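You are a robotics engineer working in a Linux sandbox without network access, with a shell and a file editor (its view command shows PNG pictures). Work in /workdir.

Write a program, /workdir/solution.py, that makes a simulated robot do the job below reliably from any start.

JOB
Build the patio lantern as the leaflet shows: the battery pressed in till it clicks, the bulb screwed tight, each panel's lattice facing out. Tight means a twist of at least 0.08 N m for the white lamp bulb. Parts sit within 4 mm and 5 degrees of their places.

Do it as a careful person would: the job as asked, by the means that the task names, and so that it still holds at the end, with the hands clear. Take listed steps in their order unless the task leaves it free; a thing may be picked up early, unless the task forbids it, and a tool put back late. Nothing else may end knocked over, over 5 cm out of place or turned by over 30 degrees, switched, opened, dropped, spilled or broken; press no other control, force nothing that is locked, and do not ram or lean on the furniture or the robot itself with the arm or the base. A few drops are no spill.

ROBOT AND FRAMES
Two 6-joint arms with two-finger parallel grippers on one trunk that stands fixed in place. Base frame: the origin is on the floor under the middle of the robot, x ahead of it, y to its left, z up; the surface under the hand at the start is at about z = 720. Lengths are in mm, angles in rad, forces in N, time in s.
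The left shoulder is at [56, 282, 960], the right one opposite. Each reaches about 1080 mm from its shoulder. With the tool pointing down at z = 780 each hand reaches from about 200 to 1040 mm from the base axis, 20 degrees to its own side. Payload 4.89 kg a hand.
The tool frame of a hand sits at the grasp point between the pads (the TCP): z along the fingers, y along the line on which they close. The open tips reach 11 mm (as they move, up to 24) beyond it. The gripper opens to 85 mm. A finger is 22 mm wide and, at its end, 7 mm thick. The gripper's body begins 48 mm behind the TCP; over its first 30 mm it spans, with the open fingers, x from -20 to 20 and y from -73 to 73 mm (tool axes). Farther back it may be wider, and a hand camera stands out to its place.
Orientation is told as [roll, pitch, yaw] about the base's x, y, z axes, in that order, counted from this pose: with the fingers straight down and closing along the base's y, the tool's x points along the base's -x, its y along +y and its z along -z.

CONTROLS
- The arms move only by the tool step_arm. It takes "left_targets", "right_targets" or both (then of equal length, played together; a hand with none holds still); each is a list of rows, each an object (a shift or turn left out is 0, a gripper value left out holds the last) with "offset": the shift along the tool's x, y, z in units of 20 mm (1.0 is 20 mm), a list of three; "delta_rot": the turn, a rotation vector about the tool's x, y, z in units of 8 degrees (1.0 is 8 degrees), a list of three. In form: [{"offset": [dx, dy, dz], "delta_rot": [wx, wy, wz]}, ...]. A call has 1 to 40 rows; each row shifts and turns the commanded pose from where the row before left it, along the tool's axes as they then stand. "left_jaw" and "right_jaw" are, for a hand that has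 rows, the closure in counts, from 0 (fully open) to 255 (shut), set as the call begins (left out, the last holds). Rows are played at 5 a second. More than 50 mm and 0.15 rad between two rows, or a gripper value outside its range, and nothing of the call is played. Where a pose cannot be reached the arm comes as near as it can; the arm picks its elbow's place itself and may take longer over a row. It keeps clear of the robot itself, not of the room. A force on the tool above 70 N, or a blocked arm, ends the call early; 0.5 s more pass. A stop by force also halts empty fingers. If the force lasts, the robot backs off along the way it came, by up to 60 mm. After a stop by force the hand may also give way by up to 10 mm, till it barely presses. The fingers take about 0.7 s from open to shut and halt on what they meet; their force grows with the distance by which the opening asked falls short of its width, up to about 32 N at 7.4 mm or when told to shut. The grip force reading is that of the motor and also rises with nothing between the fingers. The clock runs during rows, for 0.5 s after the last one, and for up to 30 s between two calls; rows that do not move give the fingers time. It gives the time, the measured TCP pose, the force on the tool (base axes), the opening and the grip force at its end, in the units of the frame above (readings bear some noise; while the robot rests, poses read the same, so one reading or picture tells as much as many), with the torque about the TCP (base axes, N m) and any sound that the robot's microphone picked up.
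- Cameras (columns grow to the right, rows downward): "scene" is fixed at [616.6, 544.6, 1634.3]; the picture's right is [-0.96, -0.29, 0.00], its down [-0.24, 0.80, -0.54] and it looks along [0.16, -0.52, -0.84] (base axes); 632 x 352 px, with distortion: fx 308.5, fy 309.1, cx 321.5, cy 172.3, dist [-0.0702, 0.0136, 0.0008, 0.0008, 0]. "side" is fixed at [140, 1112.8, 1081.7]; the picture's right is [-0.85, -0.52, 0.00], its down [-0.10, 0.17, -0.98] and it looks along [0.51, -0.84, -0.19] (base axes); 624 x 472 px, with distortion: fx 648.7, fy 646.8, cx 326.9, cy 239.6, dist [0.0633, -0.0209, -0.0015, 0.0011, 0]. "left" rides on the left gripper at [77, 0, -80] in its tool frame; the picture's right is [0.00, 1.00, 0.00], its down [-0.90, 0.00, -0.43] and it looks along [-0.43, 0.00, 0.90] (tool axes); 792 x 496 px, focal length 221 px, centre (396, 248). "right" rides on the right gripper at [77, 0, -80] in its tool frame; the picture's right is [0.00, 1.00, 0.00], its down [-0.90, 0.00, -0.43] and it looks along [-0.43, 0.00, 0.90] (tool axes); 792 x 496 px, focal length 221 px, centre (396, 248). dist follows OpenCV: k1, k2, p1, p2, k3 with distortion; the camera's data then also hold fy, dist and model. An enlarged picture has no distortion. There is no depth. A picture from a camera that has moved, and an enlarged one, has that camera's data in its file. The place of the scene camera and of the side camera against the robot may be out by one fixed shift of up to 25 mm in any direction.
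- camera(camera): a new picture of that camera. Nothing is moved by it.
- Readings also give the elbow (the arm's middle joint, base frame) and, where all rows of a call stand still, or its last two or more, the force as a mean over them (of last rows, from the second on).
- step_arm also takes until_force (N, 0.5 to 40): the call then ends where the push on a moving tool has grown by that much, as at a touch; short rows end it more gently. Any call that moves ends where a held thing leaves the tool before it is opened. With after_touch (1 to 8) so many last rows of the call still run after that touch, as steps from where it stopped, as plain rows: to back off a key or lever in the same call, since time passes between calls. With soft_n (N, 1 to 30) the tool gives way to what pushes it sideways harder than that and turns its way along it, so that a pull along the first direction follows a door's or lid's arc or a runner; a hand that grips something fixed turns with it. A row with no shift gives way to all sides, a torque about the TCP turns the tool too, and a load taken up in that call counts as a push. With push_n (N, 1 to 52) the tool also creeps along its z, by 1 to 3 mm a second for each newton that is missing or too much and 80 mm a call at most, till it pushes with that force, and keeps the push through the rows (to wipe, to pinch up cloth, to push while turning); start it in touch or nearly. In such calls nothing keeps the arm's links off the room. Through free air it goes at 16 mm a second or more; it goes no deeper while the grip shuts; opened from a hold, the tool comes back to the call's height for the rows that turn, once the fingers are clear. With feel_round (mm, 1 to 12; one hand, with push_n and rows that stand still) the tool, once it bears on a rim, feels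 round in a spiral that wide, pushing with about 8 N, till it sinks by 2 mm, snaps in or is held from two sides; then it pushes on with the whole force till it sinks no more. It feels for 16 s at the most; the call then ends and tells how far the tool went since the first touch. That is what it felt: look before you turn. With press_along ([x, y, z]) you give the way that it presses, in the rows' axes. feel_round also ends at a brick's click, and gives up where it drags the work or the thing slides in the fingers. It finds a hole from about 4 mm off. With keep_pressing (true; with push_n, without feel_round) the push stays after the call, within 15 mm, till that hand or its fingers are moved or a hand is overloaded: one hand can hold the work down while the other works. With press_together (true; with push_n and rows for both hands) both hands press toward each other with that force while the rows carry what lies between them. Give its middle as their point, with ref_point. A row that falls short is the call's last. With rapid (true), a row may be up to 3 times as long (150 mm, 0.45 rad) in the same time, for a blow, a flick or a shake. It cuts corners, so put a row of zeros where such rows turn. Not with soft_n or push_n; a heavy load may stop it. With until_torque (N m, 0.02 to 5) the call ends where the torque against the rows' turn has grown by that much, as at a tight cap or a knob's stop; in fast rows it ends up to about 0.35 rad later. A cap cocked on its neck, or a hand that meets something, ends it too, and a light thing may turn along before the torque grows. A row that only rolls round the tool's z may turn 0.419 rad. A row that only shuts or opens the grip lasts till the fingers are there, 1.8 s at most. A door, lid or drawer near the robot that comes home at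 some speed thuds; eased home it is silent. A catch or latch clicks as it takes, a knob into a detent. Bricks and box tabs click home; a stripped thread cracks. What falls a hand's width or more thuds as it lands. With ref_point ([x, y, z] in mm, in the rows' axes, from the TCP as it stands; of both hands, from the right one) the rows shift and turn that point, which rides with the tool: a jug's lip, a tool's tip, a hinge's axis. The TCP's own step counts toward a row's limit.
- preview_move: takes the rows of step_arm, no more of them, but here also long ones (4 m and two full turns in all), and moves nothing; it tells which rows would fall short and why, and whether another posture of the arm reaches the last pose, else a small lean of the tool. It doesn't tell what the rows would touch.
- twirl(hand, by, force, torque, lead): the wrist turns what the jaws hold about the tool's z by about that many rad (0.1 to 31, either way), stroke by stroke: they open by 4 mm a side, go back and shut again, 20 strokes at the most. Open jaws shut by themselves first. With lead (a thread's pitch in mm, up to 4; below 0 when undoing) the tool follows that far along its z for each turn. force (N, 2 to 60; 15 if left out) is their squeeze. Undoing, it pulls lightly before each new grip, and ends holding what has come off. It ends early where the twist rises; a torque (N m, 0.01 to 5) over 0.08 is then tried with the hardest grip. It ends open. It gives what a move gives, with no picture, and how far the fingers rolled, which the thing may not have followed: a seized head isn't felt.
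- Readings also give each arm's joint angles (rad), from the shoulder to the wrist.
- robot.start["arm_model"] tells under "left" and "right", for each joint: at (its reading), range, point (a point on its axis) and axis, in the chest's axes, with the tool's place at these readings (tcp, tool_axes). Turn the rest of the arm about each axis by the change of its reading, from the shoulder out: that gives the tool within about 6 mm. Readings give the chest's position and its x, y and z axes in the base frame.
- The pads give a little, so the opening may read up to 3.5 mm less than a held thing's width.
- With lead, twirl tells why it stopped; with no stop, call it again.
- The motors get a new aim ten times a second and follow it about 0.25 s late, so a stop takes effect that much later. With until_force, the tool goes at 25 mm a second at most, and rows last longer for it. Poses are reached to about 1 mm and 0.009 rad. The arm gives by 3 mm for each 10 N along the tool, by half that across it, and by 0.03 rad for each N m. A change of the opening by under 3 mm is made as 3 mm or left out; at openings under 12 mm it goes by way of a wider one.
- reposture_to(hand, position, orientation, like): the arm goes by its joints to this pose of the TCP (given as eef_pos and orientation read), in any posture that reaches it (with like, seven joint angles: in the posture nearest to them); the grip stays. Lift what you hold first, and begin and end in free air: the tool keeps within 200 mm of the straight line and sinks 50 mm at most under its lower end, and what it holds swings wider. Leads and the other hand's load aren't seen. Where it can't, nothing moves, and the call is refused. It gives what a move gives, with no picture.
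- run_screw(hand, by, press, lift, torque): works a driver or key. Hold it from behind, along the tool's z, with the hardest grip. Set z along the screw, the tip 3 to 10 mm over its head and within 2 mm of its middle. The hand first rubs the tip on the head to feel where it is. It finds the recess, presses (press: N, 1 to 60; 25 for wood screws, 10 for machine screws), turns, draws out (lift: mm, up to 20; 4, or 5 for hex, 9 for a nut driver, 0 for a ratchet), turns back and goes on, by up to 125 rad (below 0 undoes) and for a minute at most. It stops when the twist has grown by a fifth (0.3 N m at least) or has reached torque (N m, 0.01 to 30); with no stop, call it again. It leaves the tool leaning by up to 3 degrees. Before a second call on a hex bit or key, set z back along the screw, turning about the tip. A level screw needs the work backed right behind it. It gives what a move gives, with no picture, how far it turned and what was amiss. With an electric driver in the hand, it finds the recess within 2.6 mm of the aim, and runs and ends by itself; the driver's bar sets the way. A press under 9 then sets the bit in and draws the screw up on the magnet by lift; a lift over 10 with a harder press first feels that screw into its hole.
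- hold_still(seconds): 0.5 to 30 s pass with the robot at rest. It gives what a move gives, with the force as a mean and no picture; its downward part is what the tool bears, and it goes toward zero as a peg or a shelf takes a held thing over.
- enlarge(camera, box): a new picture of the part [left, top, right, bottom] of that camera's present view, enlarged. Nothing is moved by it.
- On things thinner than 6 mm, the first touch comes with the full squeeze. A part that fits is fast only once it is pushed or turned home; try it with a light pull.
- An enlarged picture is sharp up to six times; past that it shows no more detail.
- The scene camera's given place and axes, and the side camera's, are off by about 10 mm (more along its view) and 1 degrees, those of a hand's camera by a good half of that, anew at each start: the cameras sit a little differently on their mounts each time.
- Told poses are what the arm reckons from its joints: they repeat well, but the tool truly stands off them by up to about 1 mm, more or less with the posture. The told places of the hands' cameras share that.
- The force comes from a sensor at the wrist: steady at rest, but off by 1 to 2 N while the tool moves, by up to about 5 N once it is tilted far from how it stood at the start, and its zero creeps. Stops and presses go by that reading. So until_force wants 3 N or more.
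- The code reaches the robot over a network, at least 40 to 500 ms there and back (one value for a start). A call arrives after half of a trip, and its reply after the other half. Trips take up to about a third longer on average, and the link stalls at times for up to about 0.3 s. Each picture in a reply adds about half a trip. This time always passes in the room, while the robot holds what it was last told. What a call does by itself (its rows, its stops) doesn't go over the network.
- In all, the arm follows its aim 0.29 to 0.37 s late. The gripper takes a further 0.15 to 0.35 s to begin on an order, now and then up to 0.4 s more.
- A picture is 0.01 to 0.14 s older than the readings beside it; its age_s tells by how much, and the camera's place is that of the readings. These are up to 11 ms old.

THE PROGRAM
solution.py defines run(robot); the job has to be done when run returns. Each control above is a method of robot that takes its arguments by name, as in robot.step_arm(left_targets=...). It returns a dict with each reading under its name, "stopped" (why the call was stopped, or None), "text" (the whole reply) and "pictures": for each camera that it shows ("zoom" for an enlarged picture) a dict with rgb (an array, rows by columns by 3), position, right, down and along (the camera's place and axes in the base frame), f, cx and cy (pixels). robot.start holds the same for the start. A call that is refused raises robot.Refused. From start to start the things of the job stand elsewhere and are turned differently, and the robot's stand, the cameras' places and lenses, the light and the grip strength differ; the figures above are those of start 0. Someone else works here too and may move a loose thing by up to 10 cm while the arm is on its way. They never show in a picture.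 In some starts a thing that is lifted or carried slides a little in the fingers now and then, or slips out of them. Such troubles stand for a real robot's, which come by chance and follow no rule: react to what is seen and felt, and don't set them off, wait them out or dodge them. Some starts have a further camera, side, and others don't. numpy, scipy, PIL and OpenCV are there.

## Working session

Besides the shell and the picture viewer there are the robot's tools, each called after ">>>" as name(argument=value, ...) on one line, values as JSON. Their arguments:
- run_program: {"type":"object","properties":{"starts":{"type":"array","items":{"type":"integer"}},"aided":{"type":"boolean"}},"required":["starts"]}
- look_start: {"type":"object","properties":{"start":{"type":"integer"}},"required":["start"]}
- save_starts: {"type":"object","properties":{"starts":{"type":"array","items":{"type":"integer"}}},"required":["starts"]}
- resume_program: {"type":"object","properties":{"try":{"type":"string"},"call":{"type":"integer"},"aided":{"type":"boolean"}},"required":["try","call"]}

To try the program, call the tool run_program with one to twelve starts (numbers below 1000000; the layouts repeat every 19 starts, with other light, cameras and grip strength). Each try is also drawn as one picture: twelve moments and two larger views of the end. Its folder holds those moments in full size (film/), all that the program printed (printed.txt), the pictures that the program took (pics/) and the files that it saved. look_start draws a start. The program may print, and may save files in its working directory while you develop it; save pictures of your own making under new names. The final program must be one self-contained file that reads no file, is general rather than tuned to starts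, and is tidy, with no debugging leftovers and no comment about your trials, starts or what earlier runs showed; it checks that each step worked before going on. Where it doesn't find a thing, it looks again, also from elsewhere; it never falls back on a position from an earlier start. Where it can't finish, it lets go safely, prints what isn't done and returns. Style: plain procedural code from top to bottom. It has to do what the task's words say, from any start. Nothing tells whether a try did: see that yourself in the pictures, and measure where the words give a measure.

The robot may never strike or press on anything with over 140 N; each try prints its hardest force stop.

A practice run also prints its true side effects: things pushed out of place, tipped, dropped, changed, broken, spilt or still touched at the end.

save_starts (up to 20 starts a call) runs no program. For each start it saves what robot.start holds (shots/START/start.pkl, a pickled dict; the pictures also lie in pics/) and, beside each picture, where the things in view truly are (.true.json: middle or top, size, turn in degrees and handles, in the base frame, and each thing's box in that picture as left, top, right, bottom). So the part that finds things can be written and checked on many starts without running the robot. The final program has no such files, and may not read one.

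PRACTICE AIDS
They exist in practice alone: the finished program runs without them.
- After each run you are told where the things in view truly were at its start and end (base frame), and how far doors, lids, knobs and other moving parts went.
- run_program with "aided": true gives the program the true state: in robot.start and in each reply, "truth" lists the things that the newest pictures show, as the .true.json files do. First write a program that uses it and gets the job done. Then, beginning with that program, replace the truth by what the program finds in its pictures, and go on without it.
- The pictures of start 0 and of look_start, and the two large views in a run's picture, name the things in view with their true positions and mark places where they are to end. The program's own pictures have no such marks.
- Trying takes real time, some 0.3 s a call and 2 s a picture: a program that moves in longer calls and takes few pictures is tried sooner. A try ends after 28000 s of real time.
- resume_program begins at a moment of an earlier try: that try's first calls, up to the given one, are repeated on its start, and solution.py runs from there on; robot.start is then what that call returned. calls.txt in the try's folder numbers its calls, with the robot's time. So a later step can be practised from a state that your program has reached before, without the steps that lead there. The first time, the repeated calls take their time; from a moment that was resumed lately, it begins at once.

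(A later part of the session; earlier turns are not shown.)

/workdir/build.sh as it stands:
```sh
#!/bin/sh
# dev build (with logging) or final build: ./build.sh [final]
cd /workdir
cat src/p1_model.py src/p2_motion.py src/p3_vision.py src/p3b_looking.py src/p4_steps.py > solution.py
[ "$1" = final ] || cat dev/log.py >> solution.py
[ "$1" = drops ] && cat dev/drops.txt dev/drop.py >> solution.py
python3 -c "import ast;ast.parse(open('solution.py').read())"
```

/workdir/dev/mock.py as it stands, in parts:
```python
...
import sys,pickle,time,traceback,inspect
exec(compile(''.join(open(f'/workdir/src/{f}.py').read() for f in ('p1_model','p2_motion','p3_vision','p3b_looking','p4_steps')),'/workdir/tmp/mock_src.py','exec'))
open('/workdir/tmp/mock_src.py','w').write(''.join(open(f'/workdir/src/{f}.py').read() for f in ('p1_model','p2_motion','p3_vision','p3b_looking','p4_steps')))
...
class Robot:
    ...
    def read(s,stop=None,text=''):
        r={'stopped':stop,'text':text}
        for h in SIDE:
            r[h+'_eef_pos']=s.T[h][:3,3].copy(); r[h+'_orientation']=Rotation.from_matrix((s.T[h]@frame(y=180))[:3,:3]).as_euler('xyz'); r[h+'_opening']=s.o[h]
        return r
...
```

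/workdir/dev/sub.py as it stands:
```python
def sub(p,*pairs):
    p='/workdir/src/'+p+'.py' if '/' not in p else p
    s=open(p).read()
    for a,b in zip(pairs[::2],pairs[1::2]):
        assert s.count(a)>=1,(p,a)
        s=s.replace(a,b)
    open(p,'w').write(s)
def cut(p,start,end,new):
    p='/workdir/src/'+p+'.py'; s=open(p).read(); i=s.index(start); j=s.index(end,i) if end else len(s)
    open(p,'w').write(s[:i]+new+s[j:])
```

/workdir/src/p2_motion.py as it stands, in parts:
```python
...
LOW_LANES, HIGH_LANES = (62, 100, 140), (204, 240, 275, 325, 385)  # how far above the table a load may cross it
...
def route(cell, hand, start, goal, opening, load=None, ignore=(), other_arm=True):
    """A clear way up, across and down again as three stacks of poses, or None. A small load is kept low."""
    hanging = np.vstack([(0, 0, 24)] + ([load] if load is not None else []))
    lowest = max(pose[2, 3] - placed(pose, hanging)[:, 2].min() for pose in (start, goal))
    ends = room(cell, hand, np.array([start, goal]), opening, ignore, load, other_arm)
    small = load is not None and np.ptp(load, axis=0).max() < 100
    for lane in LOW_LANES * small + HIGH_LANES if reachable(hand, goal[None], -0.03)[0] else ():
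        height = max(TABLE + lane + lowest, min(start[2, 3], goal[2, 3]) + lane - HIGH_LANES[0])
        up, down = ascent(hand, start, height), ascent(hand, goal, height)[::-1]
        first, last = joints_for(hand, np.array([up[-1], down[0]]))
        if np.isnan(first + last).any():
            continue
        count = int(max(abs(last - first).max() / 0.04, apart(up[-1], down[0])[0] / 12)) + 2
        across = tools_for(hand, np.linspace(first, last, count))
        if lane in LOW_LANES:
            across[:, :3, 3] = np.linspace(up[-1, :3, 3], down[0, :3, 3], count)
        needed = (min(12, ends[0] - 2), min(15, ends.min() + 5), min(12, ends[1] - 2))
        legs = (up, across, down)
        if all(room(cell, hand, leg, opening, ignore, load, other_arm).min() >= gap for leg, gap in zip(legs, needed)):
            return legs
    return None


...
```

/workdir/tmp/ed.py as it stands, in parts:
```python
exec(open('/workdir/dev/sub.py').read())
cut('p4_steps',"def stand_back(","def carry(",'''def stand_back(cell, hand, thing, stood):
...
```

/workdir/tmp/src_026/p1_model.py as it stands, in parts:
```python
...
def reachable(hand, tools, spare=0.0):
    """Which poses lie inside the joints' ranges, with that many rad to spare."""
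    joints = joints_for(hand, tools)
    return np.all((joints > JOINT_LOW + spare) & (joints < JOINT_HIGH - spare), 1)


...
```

```bash
cd /workdir && (OMP_NUM_THREADS=1 python3 dev/mock.py none 'range(19)' > tmp/m1.txt 2>&1 &  OMP_NUM_THREADS=1 python3 dev/mock.py drop:bulb,battery 'range(19)' > tmp/m2.txt 2>&1; wait); cut -c1-200 tmp/m1.txt; cut -c1-200 tmp/m2.txt
```

```text
none 0 L 0 0s cpu 1 picks 0 CRASH ~~~~~^^^^^^^^^^^^^^^^^^^^^^^^^^^^^^^^^^^^^^^^^^^^^^^^^^^^^^^^^^
  File "/workdir/tmp/mock_src.py", line 1641, in transfer
    plan = plan_move(cell, thing, grips, goal)
  File "/workdir/tmp/mock_src.py", line 1510, in plan_move
    and route(cell, hand, above, end, grip.width, load_of(thing.kind, grip.pose), (thing,), other_arm=False)):
        ~~~~~^^^^^^^^^^^^^^^^^^^^^^^^^^^^^^^^^^^^^^^^^^^^^^^^^^^^^^^^^^^^^^^^^^^^^^^^^^^^^^^^^^^^^^^^^^^^^^^
  File "/workdir/tmp/mock_src.py", line 476, in route
    for lane in LOW_LANES * small + HIGH_LANES if reachable(hand, goal[None], -0.03)[0] else ():
                ~~~~~~~~~~^~~~~~~
TypeError: can't multiply sequence by non-int of type 'numpy.bool'

none 1 L 1 0s cpu 0 picks 0 CRASH ~~~~~^^^^^^^^^^^^^^^^^^^^^^^^^^^^^^^^^^^^^^^^^^^^^^^^^^^^^^^^^^
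  File "/workdir/tmp/mock_src.py", line 1641, in transfer
    plan = plan_move(cell, thing, grips, goal)
  File "/workdir/tmp/mock_src.py", line 1510, in plan_move
    and route(cell, hand, above, end, grip.width, load_of(thing.kind, grip.pose), (thing,), other_arm=False)):
        ~~~~~^^^^^^^^^^^^^^^^^^^^^^^^^^^^^^^^^^^^^^^^^^^^^^^^^^^^^^^^^^^^^^^^^^^^^^^^^^^^^^^^^^^^^^^^^^^^^^^
  File "/workdir/tmp/mock_src.py", line 476, in route
    for lane in LOW_LANES * small + HIGH_LANES if reachable(hand, goal[None], -0.03)[0] else ():
                ~~~~~~~~~~^~~~~~~
TypeError: can't multiply sequence by non-int of type 'numpy.bool'

none 2 L 2 0s cpu 0 picks 0 CRASH ~~~~~^^^^^^^^^^^^^^^^^^^^^^^^^^^^^^^^^^^^^^^^^^^^^^^^^^^^^^^^^^
  File "/workdir/tmp/mock_src.py", line 1641, in transfer
    plan = plan_move(cell, thing, grips, goal)
  File "/workdir/tmp/mock_src.py", line 1510, in plan_move
    and route(cell, hand, above, end, grip.width, load_of(thing.kind, grip.pose), (thing,), other_arm=False)):
        ~~~~~^^^^^^^^^^^^^^^^^^^^^^^^^^^^^^^^^^^^^^^^^^^^^^^^^^^^^^^^^^^^^^^^^^^^^^^^^^^^^^^^^^^^^^^^^^^^^^^
  File "/workdir/tmp/mock_src.py", line 476, in route
    for lane in LOW_LANES * small + HIGH_LANES if reachable(hand, goal[None], -0.03)[0] else ():
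                ~~~~~~~~~~^~~~~~~
TypeError: can't multiply sequence by non-int of type 'numpy.bool'

none 3 L 3 23s cpu 1 picks 1 CRASH ~~~~~^^^^^^^^^^^^^^^^^^^^^^^^^^^^^^^^^^^^^^^^^^^^^^^^^^^^^^^^^^
  File "/workdir/tmp/mock_src.py", line 1641, in transfer
    plan = plan_move(cell, thing, grips, goal)
  File "/workdir/tmp/mock_src.py", line 1510, in plan_move
    and route(cell, hand, above, end, grip.width, load_of(thing.kind, grip.pose), (thing,), other_arm=False)):
        ~~~~~^^^^^^^^^^^^^^^^^^^^^^^^^^^^^^^^^^^^^^^^^^^^^^^^^^^^^^^^^^^^^^^^^^^^^^^^^^^^^^^^^^^^^^^^^^^^^^^
  File "/workdir/tmp/mock_src.py", line 476, in route
    for lane in LOW_LANES * small + HIGH_LANES if reachable(hand, goal[None], -0.03)[0] else ():
                ~~~~~~~~~~^~~~~~~
TypeError: can't multiply sequence by non-int of type 'numpy.bool'

none 4 L 4 0s cpu 0 picks 0 CRASH ~~~~~^^^^^^^^^^^^^^^^^^^^^^^^^^^^^^^^^^^^^^^^^^^^^^^^^^^^^^^^^^
  File "/workdir/tmp/mock_src.py", line 1641, in transfer
    plan = plan_move(cell, thing, grips, goal)
  File "/workdir/tmp/mock_src.py", line 1510, in plan_move
    and route(cell, hand, above, end, grip.width, load_of(thing.kind, grip.pose), (thing,), other_arm=False)):
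        ~~~~~^^^^^^^^^^^^^^^^^^^^^^^^^^^^^^^^^^^^^^^^^^^^^^^^^^^^^^^^^^^^^^^^^^^^^^^^^^^^^^^^^^^^^^^^^^^^^^^
  File "/workdir/tmp/mock_src.py", line 476, in route
    for lane in LOW_LANES * small + HIGH_LANES if reachable(hand, goal[None], -0.03)[0] else ():
                ~~~~~~~~~~^~~~~~~
TypeError: can't multiply sequence by non-int of type 'numpy.bool'

none 5 L 5 0s cpu 1 picks 0 CRASH  grips), goal)):
            ~~~~~~~~^^^^^^^^^^^^^^^^^^^^^^^^^^
  File "/workdir/tmp/mock_src.py", line 1641, in transfer
    plan = plan_move(cell, thing, grips, goal)
  File "/workdir/tmp/mock_src.py", line 1510, in plan_move
    and route(cell, hand, above, end, grip.width, load_of(thing.kind, grip.pose), (thing,), other_arm=False)):
        ~~~~~^^^^^^^^^^^^^^^^^^^^^^^^^^^^^^^^^^^^^^^^^^^^^^^^^^^^^^^^^^^^^^^^^^^^^^^^^^^^^^^^^^^^^^^^^^^^^^^
  File "/workdir/tmp/mock_src.py", line 476, in route
    for lane in LOW_LANES * small + HIGH_LANES if reachable(hand, goal[None], -0.03)[0] else ():
                ~~~~~~~~~~^~~~~~~
TypeError: can't multiply sequence by non-int of type 'numpy.bool'

none 6 L 6 0s cpu 0 picks 0 CRASH ~~~~~^^^^^^^^^^^^^^^^^^^^^^^^^^^^^^^^^^^^^^^^^^^^^^^^^^^^^^^^^^
  File "/workdir/tmp/mock_src.py", line 1641, in transfer
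    plan = plan_move(cell, thing, grips, goal)
  File "/workdir/tmp/mock_src.py", line 1510, in plan_move
    and route(cell, hand, above, end, grip.width, load_of(thing.kind, grip.pose), (thing,), other_arm=False)):
        ~~~~~^^^^^^^^^^^^^^^^^^^^^^^^^^^^^^^^^^^^^^^^^^^^^^^^^^^^^^^^^^^^^^^^^^^^^^^^^^^^^^^^^^^^^^^^^^^^^^^
  File "/workdir/tmp/mock_src.py", line 476, in route
    for lane in LOW_LANES * small + HIGH_LANES if reachable(hand, goal[None], -0.03)[0] else ():
                ~~~~~~~~~~^~~~~~~
TypeError: can't multiply sequence by non-int of type 'numpy.bool'

none 7 L 7 26s cpu 1 picks 1 CRASH ~~~~~^^^^^^^^^^^^^^^^^^^^^^^^^^^^^^^^^^^^^^^^^^^^^^^^^^^^^^^^^^
  File "/workdir/tmp/mock_src.py", line 1641, in transfer
    plan = plan_move(cell, thing, grips, goal)
  File "/workdir/tmp/mock_src.py", line 1510, in plan_move
    and route(cell, hand, above, end, grip.width, load_of(thing.kind, grip.pose), (thing,), other_arm=False)):
        ~~~~~^^^^^^^^^^^^^^^^^^^^^^^^^^^^^^^^^^^^^^^^^^^^^^^^^^^^^^^^^^^^^^^^^^^^^^^^^^^^^^^^^^^^^^^^^^^^^^^
  File "/workdir/tmp/mock_src.py", line 476, in route
    for lane in LOW_LANES * small + HIGH_LANES if reachable(hand, goal[None], -0.03)[0] else ():
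                ~~~~~~~~~~^~~~~~~
TypeError: can't multiply sequence by non-int of type 'numpy.bool'

none 8 L 8 25s cpu 1 picks 1 CRASH ~~~~~^^^^^^^^^^^^^^^^^^^^^^^^^^^^^^^^^^^^^^^^^^^^^^^^^^^^^^^^^^
  File "/workdir/tmp/mock_src.py", line 1641, in transfer
    plan = plan_move(cell, thing, grips, goal)
  File "/workdir/tmp/mock_src.py", line 1510, in plan_move
    and route(cell, hand, above, end, grip.width, load_of(thing.kind, grip.pose), (thing,), other_arm=False)):
        ~~~~~^^^^^^^^^^^^^^^^^^^^^^^^^^^^^^^^^^^^^^^^^^^^^^^^^^^^^^^^^^^^^^^^^^^^^^^^^^^^^^^^^^^^^^^^^^^^^^^
  File "/workdir/tmp/mock_src.py", line 476, in route
    for lane in LOW_LANES * small + HIGH_LANES if reachable(hand, goal[None], -0.03)[0] else ():
                ~~~~~~~~~~^~~~~~~
TypeError: can't multiply sequence by non-int of type 'numpy.bool'

none 9 L 9 0s cpu 2 picks 0 CRASH ^^^^^^^^^^^^^^^^^^^^^^^^^^^^^^^^^^^^^^^^^^^^^^^^^^^^^^^^^^^^^^^
  File "/workdir/tmp/mock_src.py", line 1641, in transfer
    plan = plan_move(cell, thing, grips, goal)
  File "/workdir/tmp/mock_src.py", line 1510, in plan_move
    and route(cell, hand, above, end, grip.width, load_of(thing.kind, grip.pose), (thing,), other_arm=False)):
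        ~~~~~^^^^^^^^^^^^^^^^^^^^^^^^^^^^^^^^^^^^^^^^^^^^^^^^^^^^^^^^^^^^^^^^^^^^^^^^^^^^^^^^^^^^^^^^^^^^^^^
  File "/workdir/tmp/mock_src.py", line 476, in route
    for lane in LOW_LANES * small + HIGH_LANES if reachable(hand, goal[None], -0.03)[0] else ():
                ~~~~~~~~~~^~~~~~~
TypeError: can't multiply sequence by non-int of type 'numpy.bool'

none 10 L 10 0s cpu 1 picks 0 CRASH  grips), goal)):
            ~~~~~~~~^^^^^^^^^^^^^^^^^^^^^^^^^^
  File "/workdir/tmp/mock_src.py", line 1641, in transfer
    plan = plan_move(cell, thing, grips, goal)
  File "/workdir/tmp/mock_src.py", line 1510, in plan_move
    and route(cell, hand, above, end, grip.width, load_of(thing.kind, grip.pose), (thing,), other_arm=False)):
        ~~~~~^^^^^^^^^^^^^^^^^^^^^^^^^^^^^^^^^^^^^^^^^^^^^^^^^^^^^^^^^^^^^^^^^^^^^^^^^^^^^^^^^^^^^^^^^^^^^^^
  File "/workdir/tmp/mock_src.py", line 476, in route
    for lane in LOW_LANES * small + HIGH_LANES if reachable(hand, goal[None], -0.03)[0] else ():
                ~~~~~~~~~~^~~~~~~
TypeError: can't multiply sequence by non-int of type 'numpy.bool'

none 11 L 11 24s cpu 1 picks 1 CRASH ~~~~~^^^^^^^^^^^^^^^^^^^^^^^^^^^^^^^^^^^^^^^^^^^^^^^^^^^^^^^^^^
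  File "/workdir/tmp/mock_src.py", line 1641, in transfer
    plan = plan_move(cell, thing, grips, goal)
  File "/workdir/tmp/mock_src.py", line 1510, in plan_move
    and route(cell, hand, above, end, grip.width, load_of(thing.kind, grip.pose), (thing,), other_arm=False)):
        ~~~~~^^^^^^^^^^^^^^^^^^^^^^^^^^^^^^^^^^^^^^^^^^^^^^^^^^^^^^^^^^^^^^^^^^^^^^^^^^^^^^^^^^^^^^^^^^^^^^^
  File "/workdir/tmp/mock_src.py", line 476, in route
    for lane in LOW_LANES * small + HIGH_LANES if reachable(hand, goal[None], -0.03)[0] else ():
                ~~~~~~~~~~^~~~~~~
TypeError: can't multiply sequence by non-int of type 'numpy.bool'

none 12 L 12 0s cpu 0 picks 0 CRASH ~~~~~^^^^^^^^^^^^^^^^^^^^^^^^^^^^^^^^^^^^^^^^^^^^^^^^^^^^^^^^^^
  File "/workdir/tmp/mock_src.py", line 1641, in transfer
    plan = plan_move(cell, thing, grips, goal)
  File "/workdir/tmp/mock_src.py", line 1510, in plan_move
    and route(cell, hand, above, end, grip.width, load_of(thing.kind, grip.pose), (thing,), other_arm=False)):
        ~~~~~^^^^^^^^^^^^^^^^^^^^^^^^^^^^^^^^^^^^^^^^^^^^^^^^^^^^^^^^^^^^^^^^^^^^^^^^^^^^^^^^^^^^^^^^^^^^^^^
  File "/workdir/tmp/mock_src.py", line 476, in route
    for lane in LOW_LANES * small + HIGH_LANES if reachable(hand, goal[None], -0.03)[0] else ():
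                ~~~~~~~~~~^~~~~~~
TypeError: can't multiply sequence by non-int of type 'numpy.bool'

none 13 L 13 0s cpu 1 picks 0 CRASH ~~~~~^^^^^^^^^^^^^^^^^^^^^^^^^^^^^^^^^^^^^^^^^^^^^^^^^^^^^^^^^^
  File "/workdir/tmp/mock_src.py", line 1641, in transfer
    plan = plan_move(cell, thing, grips, goal)
  File "/workdir/tmp/mock_src.py", line 1510, in plan_move
    and route(cell, hand, above, end, grip.width, load_of(thing.kind, grip.pose), (thing,), other_arm=False)):
        ~~~~~^^^^^^^^^^^^^^^^^^^^^^^^^^^^^^^^^^^^^^^^^^^^^^^^^^^^^^^^^^^^^^^^^^^^^^^^^^^^^^^^^^^^^^^^^^^^^^^
  File "/workdir/tmp/mock_src.py", line 476, in route
    for lane in LOW_LANES * small + HIGH_LANES if reachable(hand, goal[None], -0.03)[0] else ():
                ~~~~~~~~~~^~~~~~~
TypeError: can't multiply sequence by non-int of type 'numpy.bool'

none 14 L 14 0s cpu 1 picks 0 CRASH  grips), goal)):
            ~~~~~~~~^^^^^^^^^^^^^^^^^^^^^^^^^^
  File "/workdir/tmp/mock_src.py", line 1641, in transfer
    plan = plan_move(cell, thing, grips, goal)
  File "/workdir/tmp/mock_src.py", line 1510, in plan_move
    and route(cell, hand, above, end, grip.width, load_of(thing.kind, grip.pose), (thing,), other_arm=False)):
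        ~~~~~^^^^^^^^^^^^^^^^^^^^^^^^^^^^^^^^^^^^^^^^^^^^^^^^^^^^^^^^^^^^^^^^^^^^^^^^^^^^^^^^^^^^^^^^^^^^^^^
  File "/workdir/tmp/mock_src.py", line 476, in route
    for lane in LOW_LANES * small + HIGH_LANES if reachable(hand, goal[None], -0.03)[0] else ():
                ~~~~~~~~~~^~~~~~~
TypeError: can't multiply sequence by non-int of type 'numpy.bool'

none 15 L 15 0s cpu 1 picks 0 CRASH ~~~~~^^^^^^^^^^^^^^^^^^^^^^^^^^^^^^^^^^^^^^^^^^^^^^^^^^^^^^^^^^
  File "/workdir/tmp/mock_src.py", line 1641, in transfer
    plan = plan_move(cell, thing, grips, goal)
  File "/workdir/tmp/mock_src.py", line 1510, in plan_move
    and route(cell, hand, above, end, grip.width, load_of(thing.kind, grip.pose), (thing,), other_arm=False)):
        ~~~~~^^^^^^^^^^^^^^^^^^^^^^^^^^^^^^^^^^^^^^^^^^^^^^^^^^^^^^^^^^^^^^^^^^^^^^^^^^^^^^^^^^^^^^^^^^^^^^^
  File "/workdir/tmp/mock_src.py", line 476, in route
    for lane in LOW_LANES * small + HIGH_LANES if reachable(hand, goal[None], -0.03)[0] else ():
                ~~~~~~~~~~^~~~~~~
TypeError: can't multiply sequence by non-int of type 'numpy.bool'

none 16 L 16 0s cpu 1 picks 0 CRASH ~~~~~^^^^^^^^^^^^^^^^^^^^^^^^^^^^^^^^^^^^^^^^^^^^^^^^^^^^^^^^^^
  File "/workdir/tmp/mock_src.py", line 1641, in transfer
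    plan = plan_move(cell, thing, grips, goal)
  File "/workdir/tmp/mock_src.py", line 1510, in plan_move
    and route(cell, hand, above, end, grip.width, load_of(thing.kind, grip.pose), (thing,), other_arm=False)):
        ~~~~~^^^^^^^^^^^^^^^^^^^^^^^^^^^^^^^^^^^^^^^^^^^^^^^^^^^^^^^^^^^^^^^^^^^^^^^^^^^^^^^^^^^^^^^^^^^^^^^
  File "/workdir/tmp/mock_src.py", line 476, in route
    for lane in LOW_LANES * small + HIGH_LANES if reachable(hand, goal[None], -0.03)[0] else ():
                ~~~~~~~~~~^~~~~~~
TypeError: can't multiply sequence by non-int of type 'numpy.bool'

none 17 L 17 0s cpu 1 picks 0 CRASH ~~~~~^^^^^^^^^^^^^^^^^^^^^^^^^^^^^^^^^^^^^^^^^^^^^^^^^^^^^^^^^^
  File "/workdir/tmp/mock_src.py", line 1641, in transfer
    plan = plan_move(cell, thing, grips, goal)
  File "/workdir/tmp/mock_src.py", line 1510, in plan_move
    and route(cell, hand, above, end, grip.width, load_of(thing.kind, grip.pose), (thing,), other_arm=False)):
        ~~~~~^^^^^^^^^^^^^^^^^^^^^^^^^^^^^^^^^^^^^^^^^^^^^^^^^^^^^^^^^^^^^^^^^^^^^^^^^^^^^^^^^^^^^^^^^^^^^^^
  File "/workdir/tmp/mock_src.py", line 476, in route
    for lane in LOW_LANES * small + HIGH_LANES if reachable(hand, goal[None], -0.03)[0] else ():
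                ~~~~~~~~~~^~~~~~~
TypeError: can't multiply sequence by non-int of type 'numpy.bool'

none 18 L 18 0s cpu 0 picks 0 CRASH ~~~~~^^^^^^^^^^^^^^^^^^^^^^^^^^^^^^^^^^^^^^^^^^^^^^^^^^^^^^^^^^
  File "/workdir/tmp/mock_src.py", line 1641, in transfer
    plan = plan_move(cell, thing, grips, goal)
  File "/workdir/tmp/mock_src.py", line 1510, in plan_move
    and route(cell, hand, above, end, grip.width, load_of(thing.kind, grip.pose), (thing,), other_arm=False)):
        ~~~~~^^^^^^^^^^^^^^^^^^^^^^^^^^^^^^^^^^^^^^^^^^^^^^^^^^^^^^^^^^^^^^^^^^^^^^^^^^^^^^^^^^^^^^^^^^^^^^^
  File "/workdir/tmp/mock_src.py", line 476, in route
    for lane in LOW_LANES * small + HIGH_LANES if reachable(hand, goal[None], -0.03)[0] else ():
                ~~~~~~~~~~^~~~~~~
TypeError: can't multiply sequence by non-int of type 'numpy.bool'

none 0 of 19
drop:bulb,battery 0 L 0 0s cpu 1 picks 0 CRASH ~~~~~^^^^^^^^^^^^^^^^^^^^^^^^^^^^^^^^^^^^^^^^^^^^^^^^^^^^^^^^^^
  File "/workdir/tmp/mock_src.py", line 1641, in transfer
    plan = plan_move(cell, thing, grips, goal)
  File "/workdir/tmp/mock_src.py", line 1510, in plan_move
    and route(cell, hand, above, end, grip.width, load_of(thing.kind, grip.pose), (thing,), other_arm=False)):
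        ~~~~~^^^^^^^^^^^^^^^^^^^^^^^^^^^^^^^^^^^^^^^^^^^^^^^^^^^^^^^^^^^^^^^^^^^^^^^^^^^^^^^^^^^^^^^^^^^^^^^
  File "/workdir/tmp/mock_src.py", line 476, in route
    for lane in LOW_LANES * small + HIGH_LANES if reachable(hand, goal[None], -0.03)[0] else ():
                ~~~~~~~~~~^~~~~~~
TypeError: can't multiply sequence by non-int of type 'numpy.bool'

drop:bulb,battery 1 L 1 0s cpu 0 picks 0 CRASH ~~~~~^^^^^^^^^^^^^^^^^^^^^^^^^^^^^^^^^^^^^^^^^^^^^^^^^^^^^^^^^^
  File "/workdir/tmp/mock_src.py", line 1641, in transfer
    plan = plan_move(cell, thing, grips, goal)
  File "/workdir/tmp/mock_src.py", line 1510, in plan_move
    and route(cell, hand, above, end, grip.width, load_of(thing.kind, grip.pose), (thing,), other_arm=False)):
        ~~~~~^^^^^^^^^^^^^^^^^^^^^^^^^^^^^^^^^^^^^^^^^^^^^^^^^^^^^^^^^^^^^^^^^^^^^^^^^^^^^^^^^^^^^^^^^^^^^^^
  File "/workdir/tmp/mock_src.py", line 476, in route
    for lane in LOW_LANES * small + HIGH_LANES if reachable(hand, goal[None], -0.03)[0] else ():
                ~~~~~~~~~~^~~~~~~
TypeError: can't multiply sequence by non-int of type 'numpy.bool'

drop:bulb,battery 2 L 2 0s cpu 0 picks 0 CRASH ~~~~~^^^^^^^^^^^^^^^^^^^^^^^^^^^^^^^^^^^^^^^^^^^^^^^^^^^^^^^^^^
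  File "/workdir/tmp/mock_src.py", line 1641, in transfer
    plan = plan_move(cell, thing, grips, goal)
  File "/workdir/tmp/mock_src.py", line 1510, in plan_move
    and route(cell, hand, above, end, grip.width, load_of(thing.kind, grip.pose), (thing,), other_arm=False)):
        ~~~~~^^^^^^^^^^^^^^^^^^^^^^^^^^^^^^^^^^^^^^^^^^^^^^^^^^^^^^^^^^^^^^^^^^^^^^^^^^^^^^^^^^^^^^^^^^^^^^^
  File "/workdir/tmp/mock_src.py", line 476, in route
    for lane in LOW_LANES * small + HIGH_LANES if reachable(hand, goal[None], -0.03)[0] else ():
                ~~~~~~~~~~^~~~~~~
TypeError: can't multiply sequence by non-int of type 'numpy.bool'

drop:bulb,battery 3 L 3 23s cpu 1 picks 1 CRASH ~~~~~^^^^^^^^^^^^^^^^^^^^^^^^^^^^^^^^^^^^^^^^^^^^^^^^^^^^^^^^^^
  File "/workdir/tmp/mock_src.py", line 1641, in transfer
    plan = plan_move(cell, thing, grips, goal)
  File "/workdir/tmp/mock_src.py", line 1510, in plan_move
    and route(cell, hand, above, end, grip.width, load_of(thing.kind, grip.pose), (thing,), other_arm=False)):
        ~~~~~^^^^^^^^^^^^^^^^^^^^^^^^^^^^^^^^^^^^^^^^^^^^^^^^^^^^^^^^^^^^^^^^^^^^^^^^^^^^^^^^^^^^^^^^^^^^^^^
  File "/workdir/tmp/mock_src.py", line 476, in route
    for lane in LOW_LANES * small + HIGH_LANES if reachable(hand, goal[None], -0.03)[0] else ():
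                ~~~~~~~~~~^~~~~~~
TypeError: can't multiply sequence by non-int of type 'numpy.bool'

drop:bulb,battery 4 L 4 0s cpu 0 picks 0 CRASH ~~~~~^^^^^^^^^^^^^^^^^^^^^^^^^^^^^^^^^^^^^^^^^^^^^^^^^^^^^^^^^^
  File "/workdir/tmp/mock_src.py", line 1641, in transfer
    plan = plan_move(cell, thing, grips, goal)
  File "/workdir/tmp/mock_src.py", line 1510, in plan_move
    and route(cell, hand, above, end, grip.width, load_of(thing.kind, grip.pose), (thing,), other_arm=False)):
        ~~~~~^^^^^^^^^^^^^^^^^^^^^^^^^^^^^^^^^^^^^^^^^^^^^^^^^^^^^^^^^^^^^^^^^^^^^^^^^^^^^^^^^^^^^^^^^^^^^^^
  File "/workdir/tmp/mock_src.py", line 476, in route
    for lane in LOW_LANES * small + HIGH_LANES if reachable(hand, goal[None], -0.03)[0] else ():
                ~~~~~~~~~~^~~~~~~
TypeError: can't multiply sequence by non-int of type 'numpy.bool'

drop:bulb,battery 5 L 5 0s cpu 1 picks 0 CRASH  grips), goal)):
            ~~~~~~~~^^^^^^^^^^^^^^^^^^^^^^^^^^
  File "/workdir/tmp/mock_src.py", line 1641, in transfer
    plan = plan_move(cell, thing, grips, goal)
  File "/workdir/tmp/mock_src.py", line 1510, in plan_move
    and route(cell, hand, above, end, grip.width, load_of(thing.kind, grip.pose), (thing,), other_arm=False)):
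        ~~~~~^^^^^^^^^^^^^^^^^^^^^^^^^^^^^^^^^^^^^^^^^^^^^^^^^^^^^^^^^^^^^^^^^^^^^^^^^^^^^^^^^^^^^^^^^^^^^^^
  File "/workdir/tmp/mock_src.py", line 476, in route
    for lane in LOW_LANES * small + HIGH_LANES if reachable(hand, goal[None], -0.03)[0] else ():
                ~~~~~~~~~~^~~~~~~
TypeError: can't multiply sequence by non-int of type 'numpy.bool'

drop:bulb,battery 6 L 6 0s cpu 0 picks 0 CRASH ~~~~~^^^^^^^^^^^^^^^^^^^^^^^^^^^^^^^^^^^^^^^^^^^^^^^^^^^^^^^^^^
  File "/workdir/tmp/mock_src.py", line 1641, in transfer
    plan = plan_move(cell, thing, grips, goal)
  File "/workdir/tmp/mock_src.py", line 1510, in plan_move
    and route(cell, hand, above, end, grip.width, load_of(thing.kind, grip.pose), (thing,), other_arm=False)):
        ~~~~~^^^^^^^^^^^^^^^^^^^^^^^^^^^^^^^^^^^^^^^^^^^^^^^^^^^^^^^^^^^^^^^^^^^^^^^^^^^^^^^^^^^^^^^^^^^^^^^
  File "/workdir/tmp/mock_src.py", line 476, in route
    for lane in LOW_LANES * small + HIGH_LANES if reachable(hand, goal[None], -0.03)[0] else ():
                ~~~~~~~~~~^~~~~~~
TypeError: can't multiply sequence by non-int of type 'numpy.bool'

drop:bulb,battery 7 L 7 26s cpu 1 picks 1 CRASH ~~~~~^^^^^^^^^^^^^^^^^^^^^^^^^^^^^^^^^^^^^^^^^^^^^^^^^^^^^^^^^^
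  File "/workdir/tmp/mock_src.py", line 1641, in transfer
    plan = plan_move(cell, thing, grips, goal)
  File "/workdir/tmp/mock_src.py", line 1510, in plan_move
    and route(cell, hand, above, end, grip.width, load_of(thing.kind, grip.pose), (thing,), other_arm=False)):
        ~~~~~^^^^^^^^^^^^^^^^^^^^^^^^^^^^^^^^^^^^^^^^^^^^^^^^^^^^^^^^^^^^^^^^^^^^^^^^^^^^^^^^^^^^^^^^^^^^^^^
  File "/workdir/tmp/mock_src.py", line 476, in route
    for lane in LOW_LANES * small + HIGH_LANES if reachable(hand, goal[None], -0.03)[0] else ():
                ~~~~~~~~~~^~~~~~~
TypeError: can't multiply sequence by non-int of type 'numpy.bool'

drop:bulb,battery 8 L 8 25s cpu 1 picks 1 CRASH ~~~~~^^^^^^^^^^^^^^^^^^^^^^^^^^^^^^^^^^^^^^^^^^^^^^^^^^^^^^^^^^
  File "/workdir/tmp/mock_src.py", line 1641, in transfer
    plan = plan_move(cell, thing, grips, goal)
  File "/workdir/tmp/mock_src.py", line 1510, in plan_move
    and route(cell, hand, above, end, grip.width, load_of(thing.kind, grip.pose), (thing,), other_arm=False)):
        ~~~~~^^^^^^^^^^^^^^^^^^^^^^^^^^^^^^^^^^^^^^^^^^^^^^^^^^^^^^^^^^^^^^^^^^^^^^^^^^^^^^^^^^^^^^^^^^^^^^^
  File "/workdir/tmp/mock_src.py", line 476, in route
    for lane in LOW_LANES * small + HIGH_LANES if reachable(hand, goal[None], -0.03)[0] else ():
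                ~~~~~~~~~~^~~~~~~
TypeError: can't multiply sequence by non-int of type 'numpy.bool'

drop:bulb,battery 9 L 9 0s cpu 2 picks 0 CRASH ^^^^^^^^^^^^^^^^^^^^^^^^^^^^^^^^^^^^^^^^^^^^^^^^^^^^^^^^^^^^^^^
  File "/workdir/tmp/mock_src.py", line 1641, in transfer
    plan = plan_move(cell, thing, grips, goal)
  File "/workdir/tmp/mock_src.py", line 1510, in plan_move
    and route(cell, hand, above, end, grip.width, load_of(thing.kind, grip.pose), (thing,), other_arm=False)):
        ~~~~~^^^^^^^^^^^^^^^^^^^^^^^^^^^^^^^^^^^^^^^^^^^^^^^^^^^^^^^^^^^^^^^^^^^^^^^^^^^^^^^^^^^^^^^^^^^^^^^
  File "/workdir/tmp/mock_src.py", line 476, in route
    for lane in LOW_LANES * small + HIGH_LANES if reachable(hand, goal[None], -0.03)[0] else ():
                ~~~~~~~~~~^~~~~~~
TypeError: can't multiply sequence by non-int of type 'numpy.bool'

drop:bulb,battery 10 L 10 0s cpu 1 picks 0 CRASH  grips), goal)):
            ~~~~~~~~^^^^^^^^^^^^^^^^^^^^^^^^^^
  File "/workdir/tmp/mock_src.py", line 1641, in transfer
    plan = plan_move(cell, thing, grips, goal)
  File "/workdir/tmp/mock_src.py", line 1510, in plan_move
    and route(cell, hand, above, end, grip.width, load_of(thing.kind, grip.pose), (thing,), other_arm=False)):
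        ~~~~~^^^^^^^^^^^^^^^^^^^^^^^^^^^^^^^^^^^^^^^^^^^^^^^^^^^^^^^^^^^^^^^^^^^^^^^^^^^^^^^^^^^^^^^^^^^^^^^
  File "/workdir/tmp/mock_src.py", line 476, in route
    for lane in LOW_LANES * small + HIGH_LANES if reachable(hand, goal[None], -0.03)[0] else ():
                ~~~~~~~~~~^~~~~~~
TypeError: can't multiply sequence by non-int of type 'numpy.bool'

drop:bulb,battery 11 L 11 24s cpu 1 picks 1 CRASH ~~~~~^^^^^^^^^^^^^^^^^^^^^^^^^^^^^^^^^^^^^^^^^^^^^^^^^^^^^^^^^^
  File "/workdir/tmp/mock_src.py", line 1641, in transfer
    plan = plan_move(cell, thing, grips, goal)
  File "/workdir/tmp/mock_src.py", line 1510, in plan_move
    and route(cell, hand, above, end, grip.width, load_of(thing.kind, grip.pose), (thing,), other_arm=False)):
        ~~~~~^^^^^^^^^^^^^^^^^^^^^^^^^^^^^^^^^^^^^^^^^^^^^^^^^^^^^^^^^^^^^^^^^^^^^^^^^^^^^^^^^^^^^^^^^^^^^^^
  File "/workdir/tmp/mock_src.py", line 476, in route
    for lane in LOW_LANES * small + HIGH_LANES if reachable(hand, goal[None], -0.03)[0] else ():
                ~~~~~~~~~~^~~~~~~
TypeError: can't multiply sequence by non-int of type 'numpy.bool'

drop:bulb,battery 12 L 12 0s cpu 0 picks 0 CRASH ~~~~~^^^^^^^^^^^^^^^^^^^^^^^^^^^^^^^^^^^^^^^^^^^^^^^^^^^^^^^^^^
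  File "/workdir/tmp/mock_src.py", line 1641, in transfer
    plan = plan_move(cell, thing, grips, goal)
  File "/workdir/tmp/mock_src.py", line 1510, in plan_move
    and route(cell, hand, above, end, grip.width, load_of(thing.kind, grip.pose), (thing,), other_arm=False)):
        ~~~~~^^^^^^^^^^^^^^^^^^^^^^^^^^^^^^^^^^^^^^^^^^^^^^^^^^^^^^^^^^^^^^^^^^^^^^^^^^^^^^^^^^^^^^^^^^^^^^^
  File "/workdir/tmp/mock_src.py", line 476, in route
    for lane in LOW_LANES * small + HIGH_LANES if reachable(hand, goal[None], -0.03)[0] else ():
                ~~~~~~~~~~^~~~~~~
TypeError: can't multiply sequence by non-int of type 'numpy.bool'

drop:bulb,battery 13 L 13 0s cpu 1 picks 0 CRASH ~~~~~^^^^^^^^^^^^^^^^^^^^^^^^^^^^^^^^^^^^^^^^^^^^^^^^^^^^^^^^^^
  File "/workdir/tmp/mock_src.py", line 1641, in transfer
    plan = plan_move(cell, thing, grips, goal)
  File "/workdir/tmp/mock_src.py", line 1510, in plan_move
    and route(cell, hand, above, end, grip.width, load_of(thing.kind, grip.pose), (thing,), other_arm=False)):
        ~~~~~^^^^^^^^^^^^^^^^^^^^^^^^^^^^^^^^^^^^^^^^^^^^^^^^^^^^^^^^^^^^^^^^^^^^^^^^^^^^^^^^^^^^^^^^^^^^^^^
  File "/workdir/tmp/mock_src.py", line 476, in route
    for lane in LOW_LANES * small + HIGH_LANES if reachable(hand, goal[None], -0.03)[0] else ():
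                ~~~~~~~~~~^~~~~~~
TypeError: can't multiply sequence by non-int of type 'numpy.bool'

drop:bulb,battery 14 L 14 0s cpu 1 picks 0 CRASH  grips), goal)):
            ~~~~~~~~^^^^^^^^^^^^^^^^^^^^^^^^^^
  File "/workdir/tmp/mock_src.py", line 1641, in transfer
    plan = plan_move(cell, thing, grips, goal)
  File "/workdir/tmp/mock_src.py", line 1510, in plan_move
    and route(cell, hand, above, end, grip.width, load_of(thing.kind, grip.pose), (thing,), other_arm=False)):
        ~~~~~^^^^^^^^^^^^^^^^^^^^^^^^^^^^^^^^^^^^^^^^^^^^^^^^^^^^^^^^^^^^^^^^^^^^^^^^^^^^^^^^^^^^^^^^^^^^^^^
  File "/workdir/tmp/mock_src.py", line 476, in route
    for lane in LOW_LANES * small + HIGH_LANES if reachable(hand, goal[None], -0.03)[0] else ():
                ~~~~~~~~~~^~~~~~~
TypeError: can't multiply sequence by non-int of type 'numpy.bool'

drop:bulb,battery 15 L 15 0s cpu 1 picks 0 CRASH ~~~~~^^^^^^^^^^^^^^^^^^^^^^^^^^^^^^^^^^^^^^^^^^^^^^^^^^^^^^^^^^
  File "/workdir/tmp/mock_src.py", line 1641, in transfer
    plan = plan_move(cell, thing, grips, goal)
  File "/workdir/tmp/mock_src.py", line 1510, in plan_move
    and route(cell, hand, above, end, grip.width, load_of(thing.kind, grip.pose), (thing,), other_arm=False)):
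        ~~~~~^^^^^^^^^^^^^^^^^^^^^^^^^^^^^^^^^^^^^^^^^^^^^^^^^^^^^^^^^^^^^^^^^^^^^^^^^^^^^^^^^^^^^^^^^^^^^^^
  File "/workdir/tmp/mock_src.py", line 476, in route
    for lane in LOW_LANES * small + HIGH_LANES if reachable(hand, goal[None], -0.03)[0] else ():
                ~~~~~~~~~~^~~~~~~
TypeError: can't multiply sequence by non-int of type 'numpy.bool'

drop:bulb,battery 16 L 16 0s cpu 1 picks 0 CRASH ~~~~~^^^^^^^^^^^^^^^^^^^^^^^^^^^^^^^^^^^^^^^^^^^^^^^^^^^^^^^^^^
  File "/workdir/tmp/mock_src.py", line 1641, in transfer
    plan = plan_move(cell, thing, grips, goal)
  File "/workdir/tmp/mock_src.py", line 1510, in plan_move
    and route(cell, hand, above, end, grip.width, load_of(thing.kind, grip.pose), (thing,), other_arm=False)):
        ~~~~~^^^^^^^^^^^^^^^^^^^^^^^^^^^^^^^^^^^^^^^^^^^^^^^^^^^^^^^^^^^^^^^^^^^^^^^^^^^^^^^^^^^^^^^^^^^^^^^
  File "/workdir/tmp/mock_src.py", line 476, in route
    for lane in LOW_LANES * small + HIGH_LANES if reachable(hand, goal[None], -0.03)[0] else ():
                ~~~~~~~~~~^~~~~~~
TypeError: can't multiply sequence by non-int of type 'numpy.bool'

drop:bulb,battery 17 L 17 0s cpu 1 picks 0 CRASH ~~~~~^^^^^^^^^^^^^^^^^^^^^^^^^^^^^^^^^^^^^^^^^^^^^^^^^^^^^^^^^^
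  File "/workdir/tmp/mock_src.py", line 1641, in transfer
    plan = plan_move(cell, thing, grips, goal)
  File "/workdir/tmp/mock_src.py", line 1510, in plan_move
    and route(cell, hand, above, end, grip.width, load_of(thing.kind, grip.pose), (thing,), other_arm=False)):
        ~~~~~^^^^^^^^^^^^^^^^^^^^^^^^^^^^^^^^^^^^^^^^^^^^^^^^^^^^^^^^^^^^^^^^^^^^^^^^^^^^^^^^^^^^^^^^^^^^^^^
  File "/workdir/tmp/mock_src.py", line 476, in route
    for lane in LOW_LANES * small + HIGH_LANES if reachable(hand, goal[None], -0.03)[0] else ():
                ~~~~~~~~~~^~~~~~~
TypeError: can't multiply sequence by non-int of type 'numpy.bool'

drop:bulb,battery 18 L 18 0s cpu 0 picks 0 CRASH ~~~~~^^^^^^^^^^^^^^^^^^^^^^^^^^^^^^^^^^^^^^^^^^^^^^^^^^^^^^^^^^
  File "/workdir/tmp/mock_src.py", line 1641, in transfer
    plan = plan_move(cell, thing, grips, goal)
  File "/workdir/tmp/mock_src.py", line 1510, in plan_move
    and route(cell, hand, above, end, grip.width, load_of(thing.kind, grip.pose), (thing,), other_arm=False)):
        ~~~~~^^^^^^^^^^^^^^^^^^^^^^^^^^^^^^^^^^^^^^^^^^^^^^^^^^^^^^^^^^^^^^^^^^^^^^^^^^^^^^^^^^^^^^^^^^^^^^^
  File "/workdir/tmp/mock_src.py", line 476, in route
    for lane in LOW_LANES * small + HIGH_LANES if reachable(hand, goal[None], -0.03)[0] else ():
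                ~~~~~~~~~~^~~~~~~
TypeError: can't multiply sequence by non-int of type 'numpy.bool'

drop:bulb,battery 0 of 19
```

```bash
cd /workdir && cat > tmp/e.py <<'E'
exec(open('/workdir/dev/sub.py').read())
sub('p2_motion','''    small = load is not None and np.ptp(load, axis=0).max() < 100
    for lane in LOW_LANES * small + HIGH_LANES if reachable(hand, goal[None], -0.03)[0] else ():
''','''    lanes = LOW_LANES + HIGH_LANES if load is not None and np.ptp(load, axis=0).max() < 100 else HIGH_LANES
    for lane in lanes if reachable(hand, goal[None], -0.03)[0] else ():
''')
E
python3 tmp/e.py; ./build.sh; cat > dev/mk.sh <<'E'
#!/bin/sh
# two mock scenarios side by side, terse
cd /workdir; i=0
for s in "$@"; do i=$((i+1)); OMP_NUM_THREADS=1 python3 dev/mock.py $s "${SEEDS:-range(19)}" > tmp/m$i.txt 2>&1 & done; wait
for j in $(seq $i); do grep -m1 -A12 CRASH tmp/m$j.txt | tail -4; tail -1 tmp/m$j.txt; done
E
chmod +x dev/mk.sh; dev/mk.sh none drop:bulb,battery; head -20 tmp/m1.txt | cut -c1-120
```

```text
none 19 of 19
drop:bulb,battery 19 of 19
none 19 of 19
```

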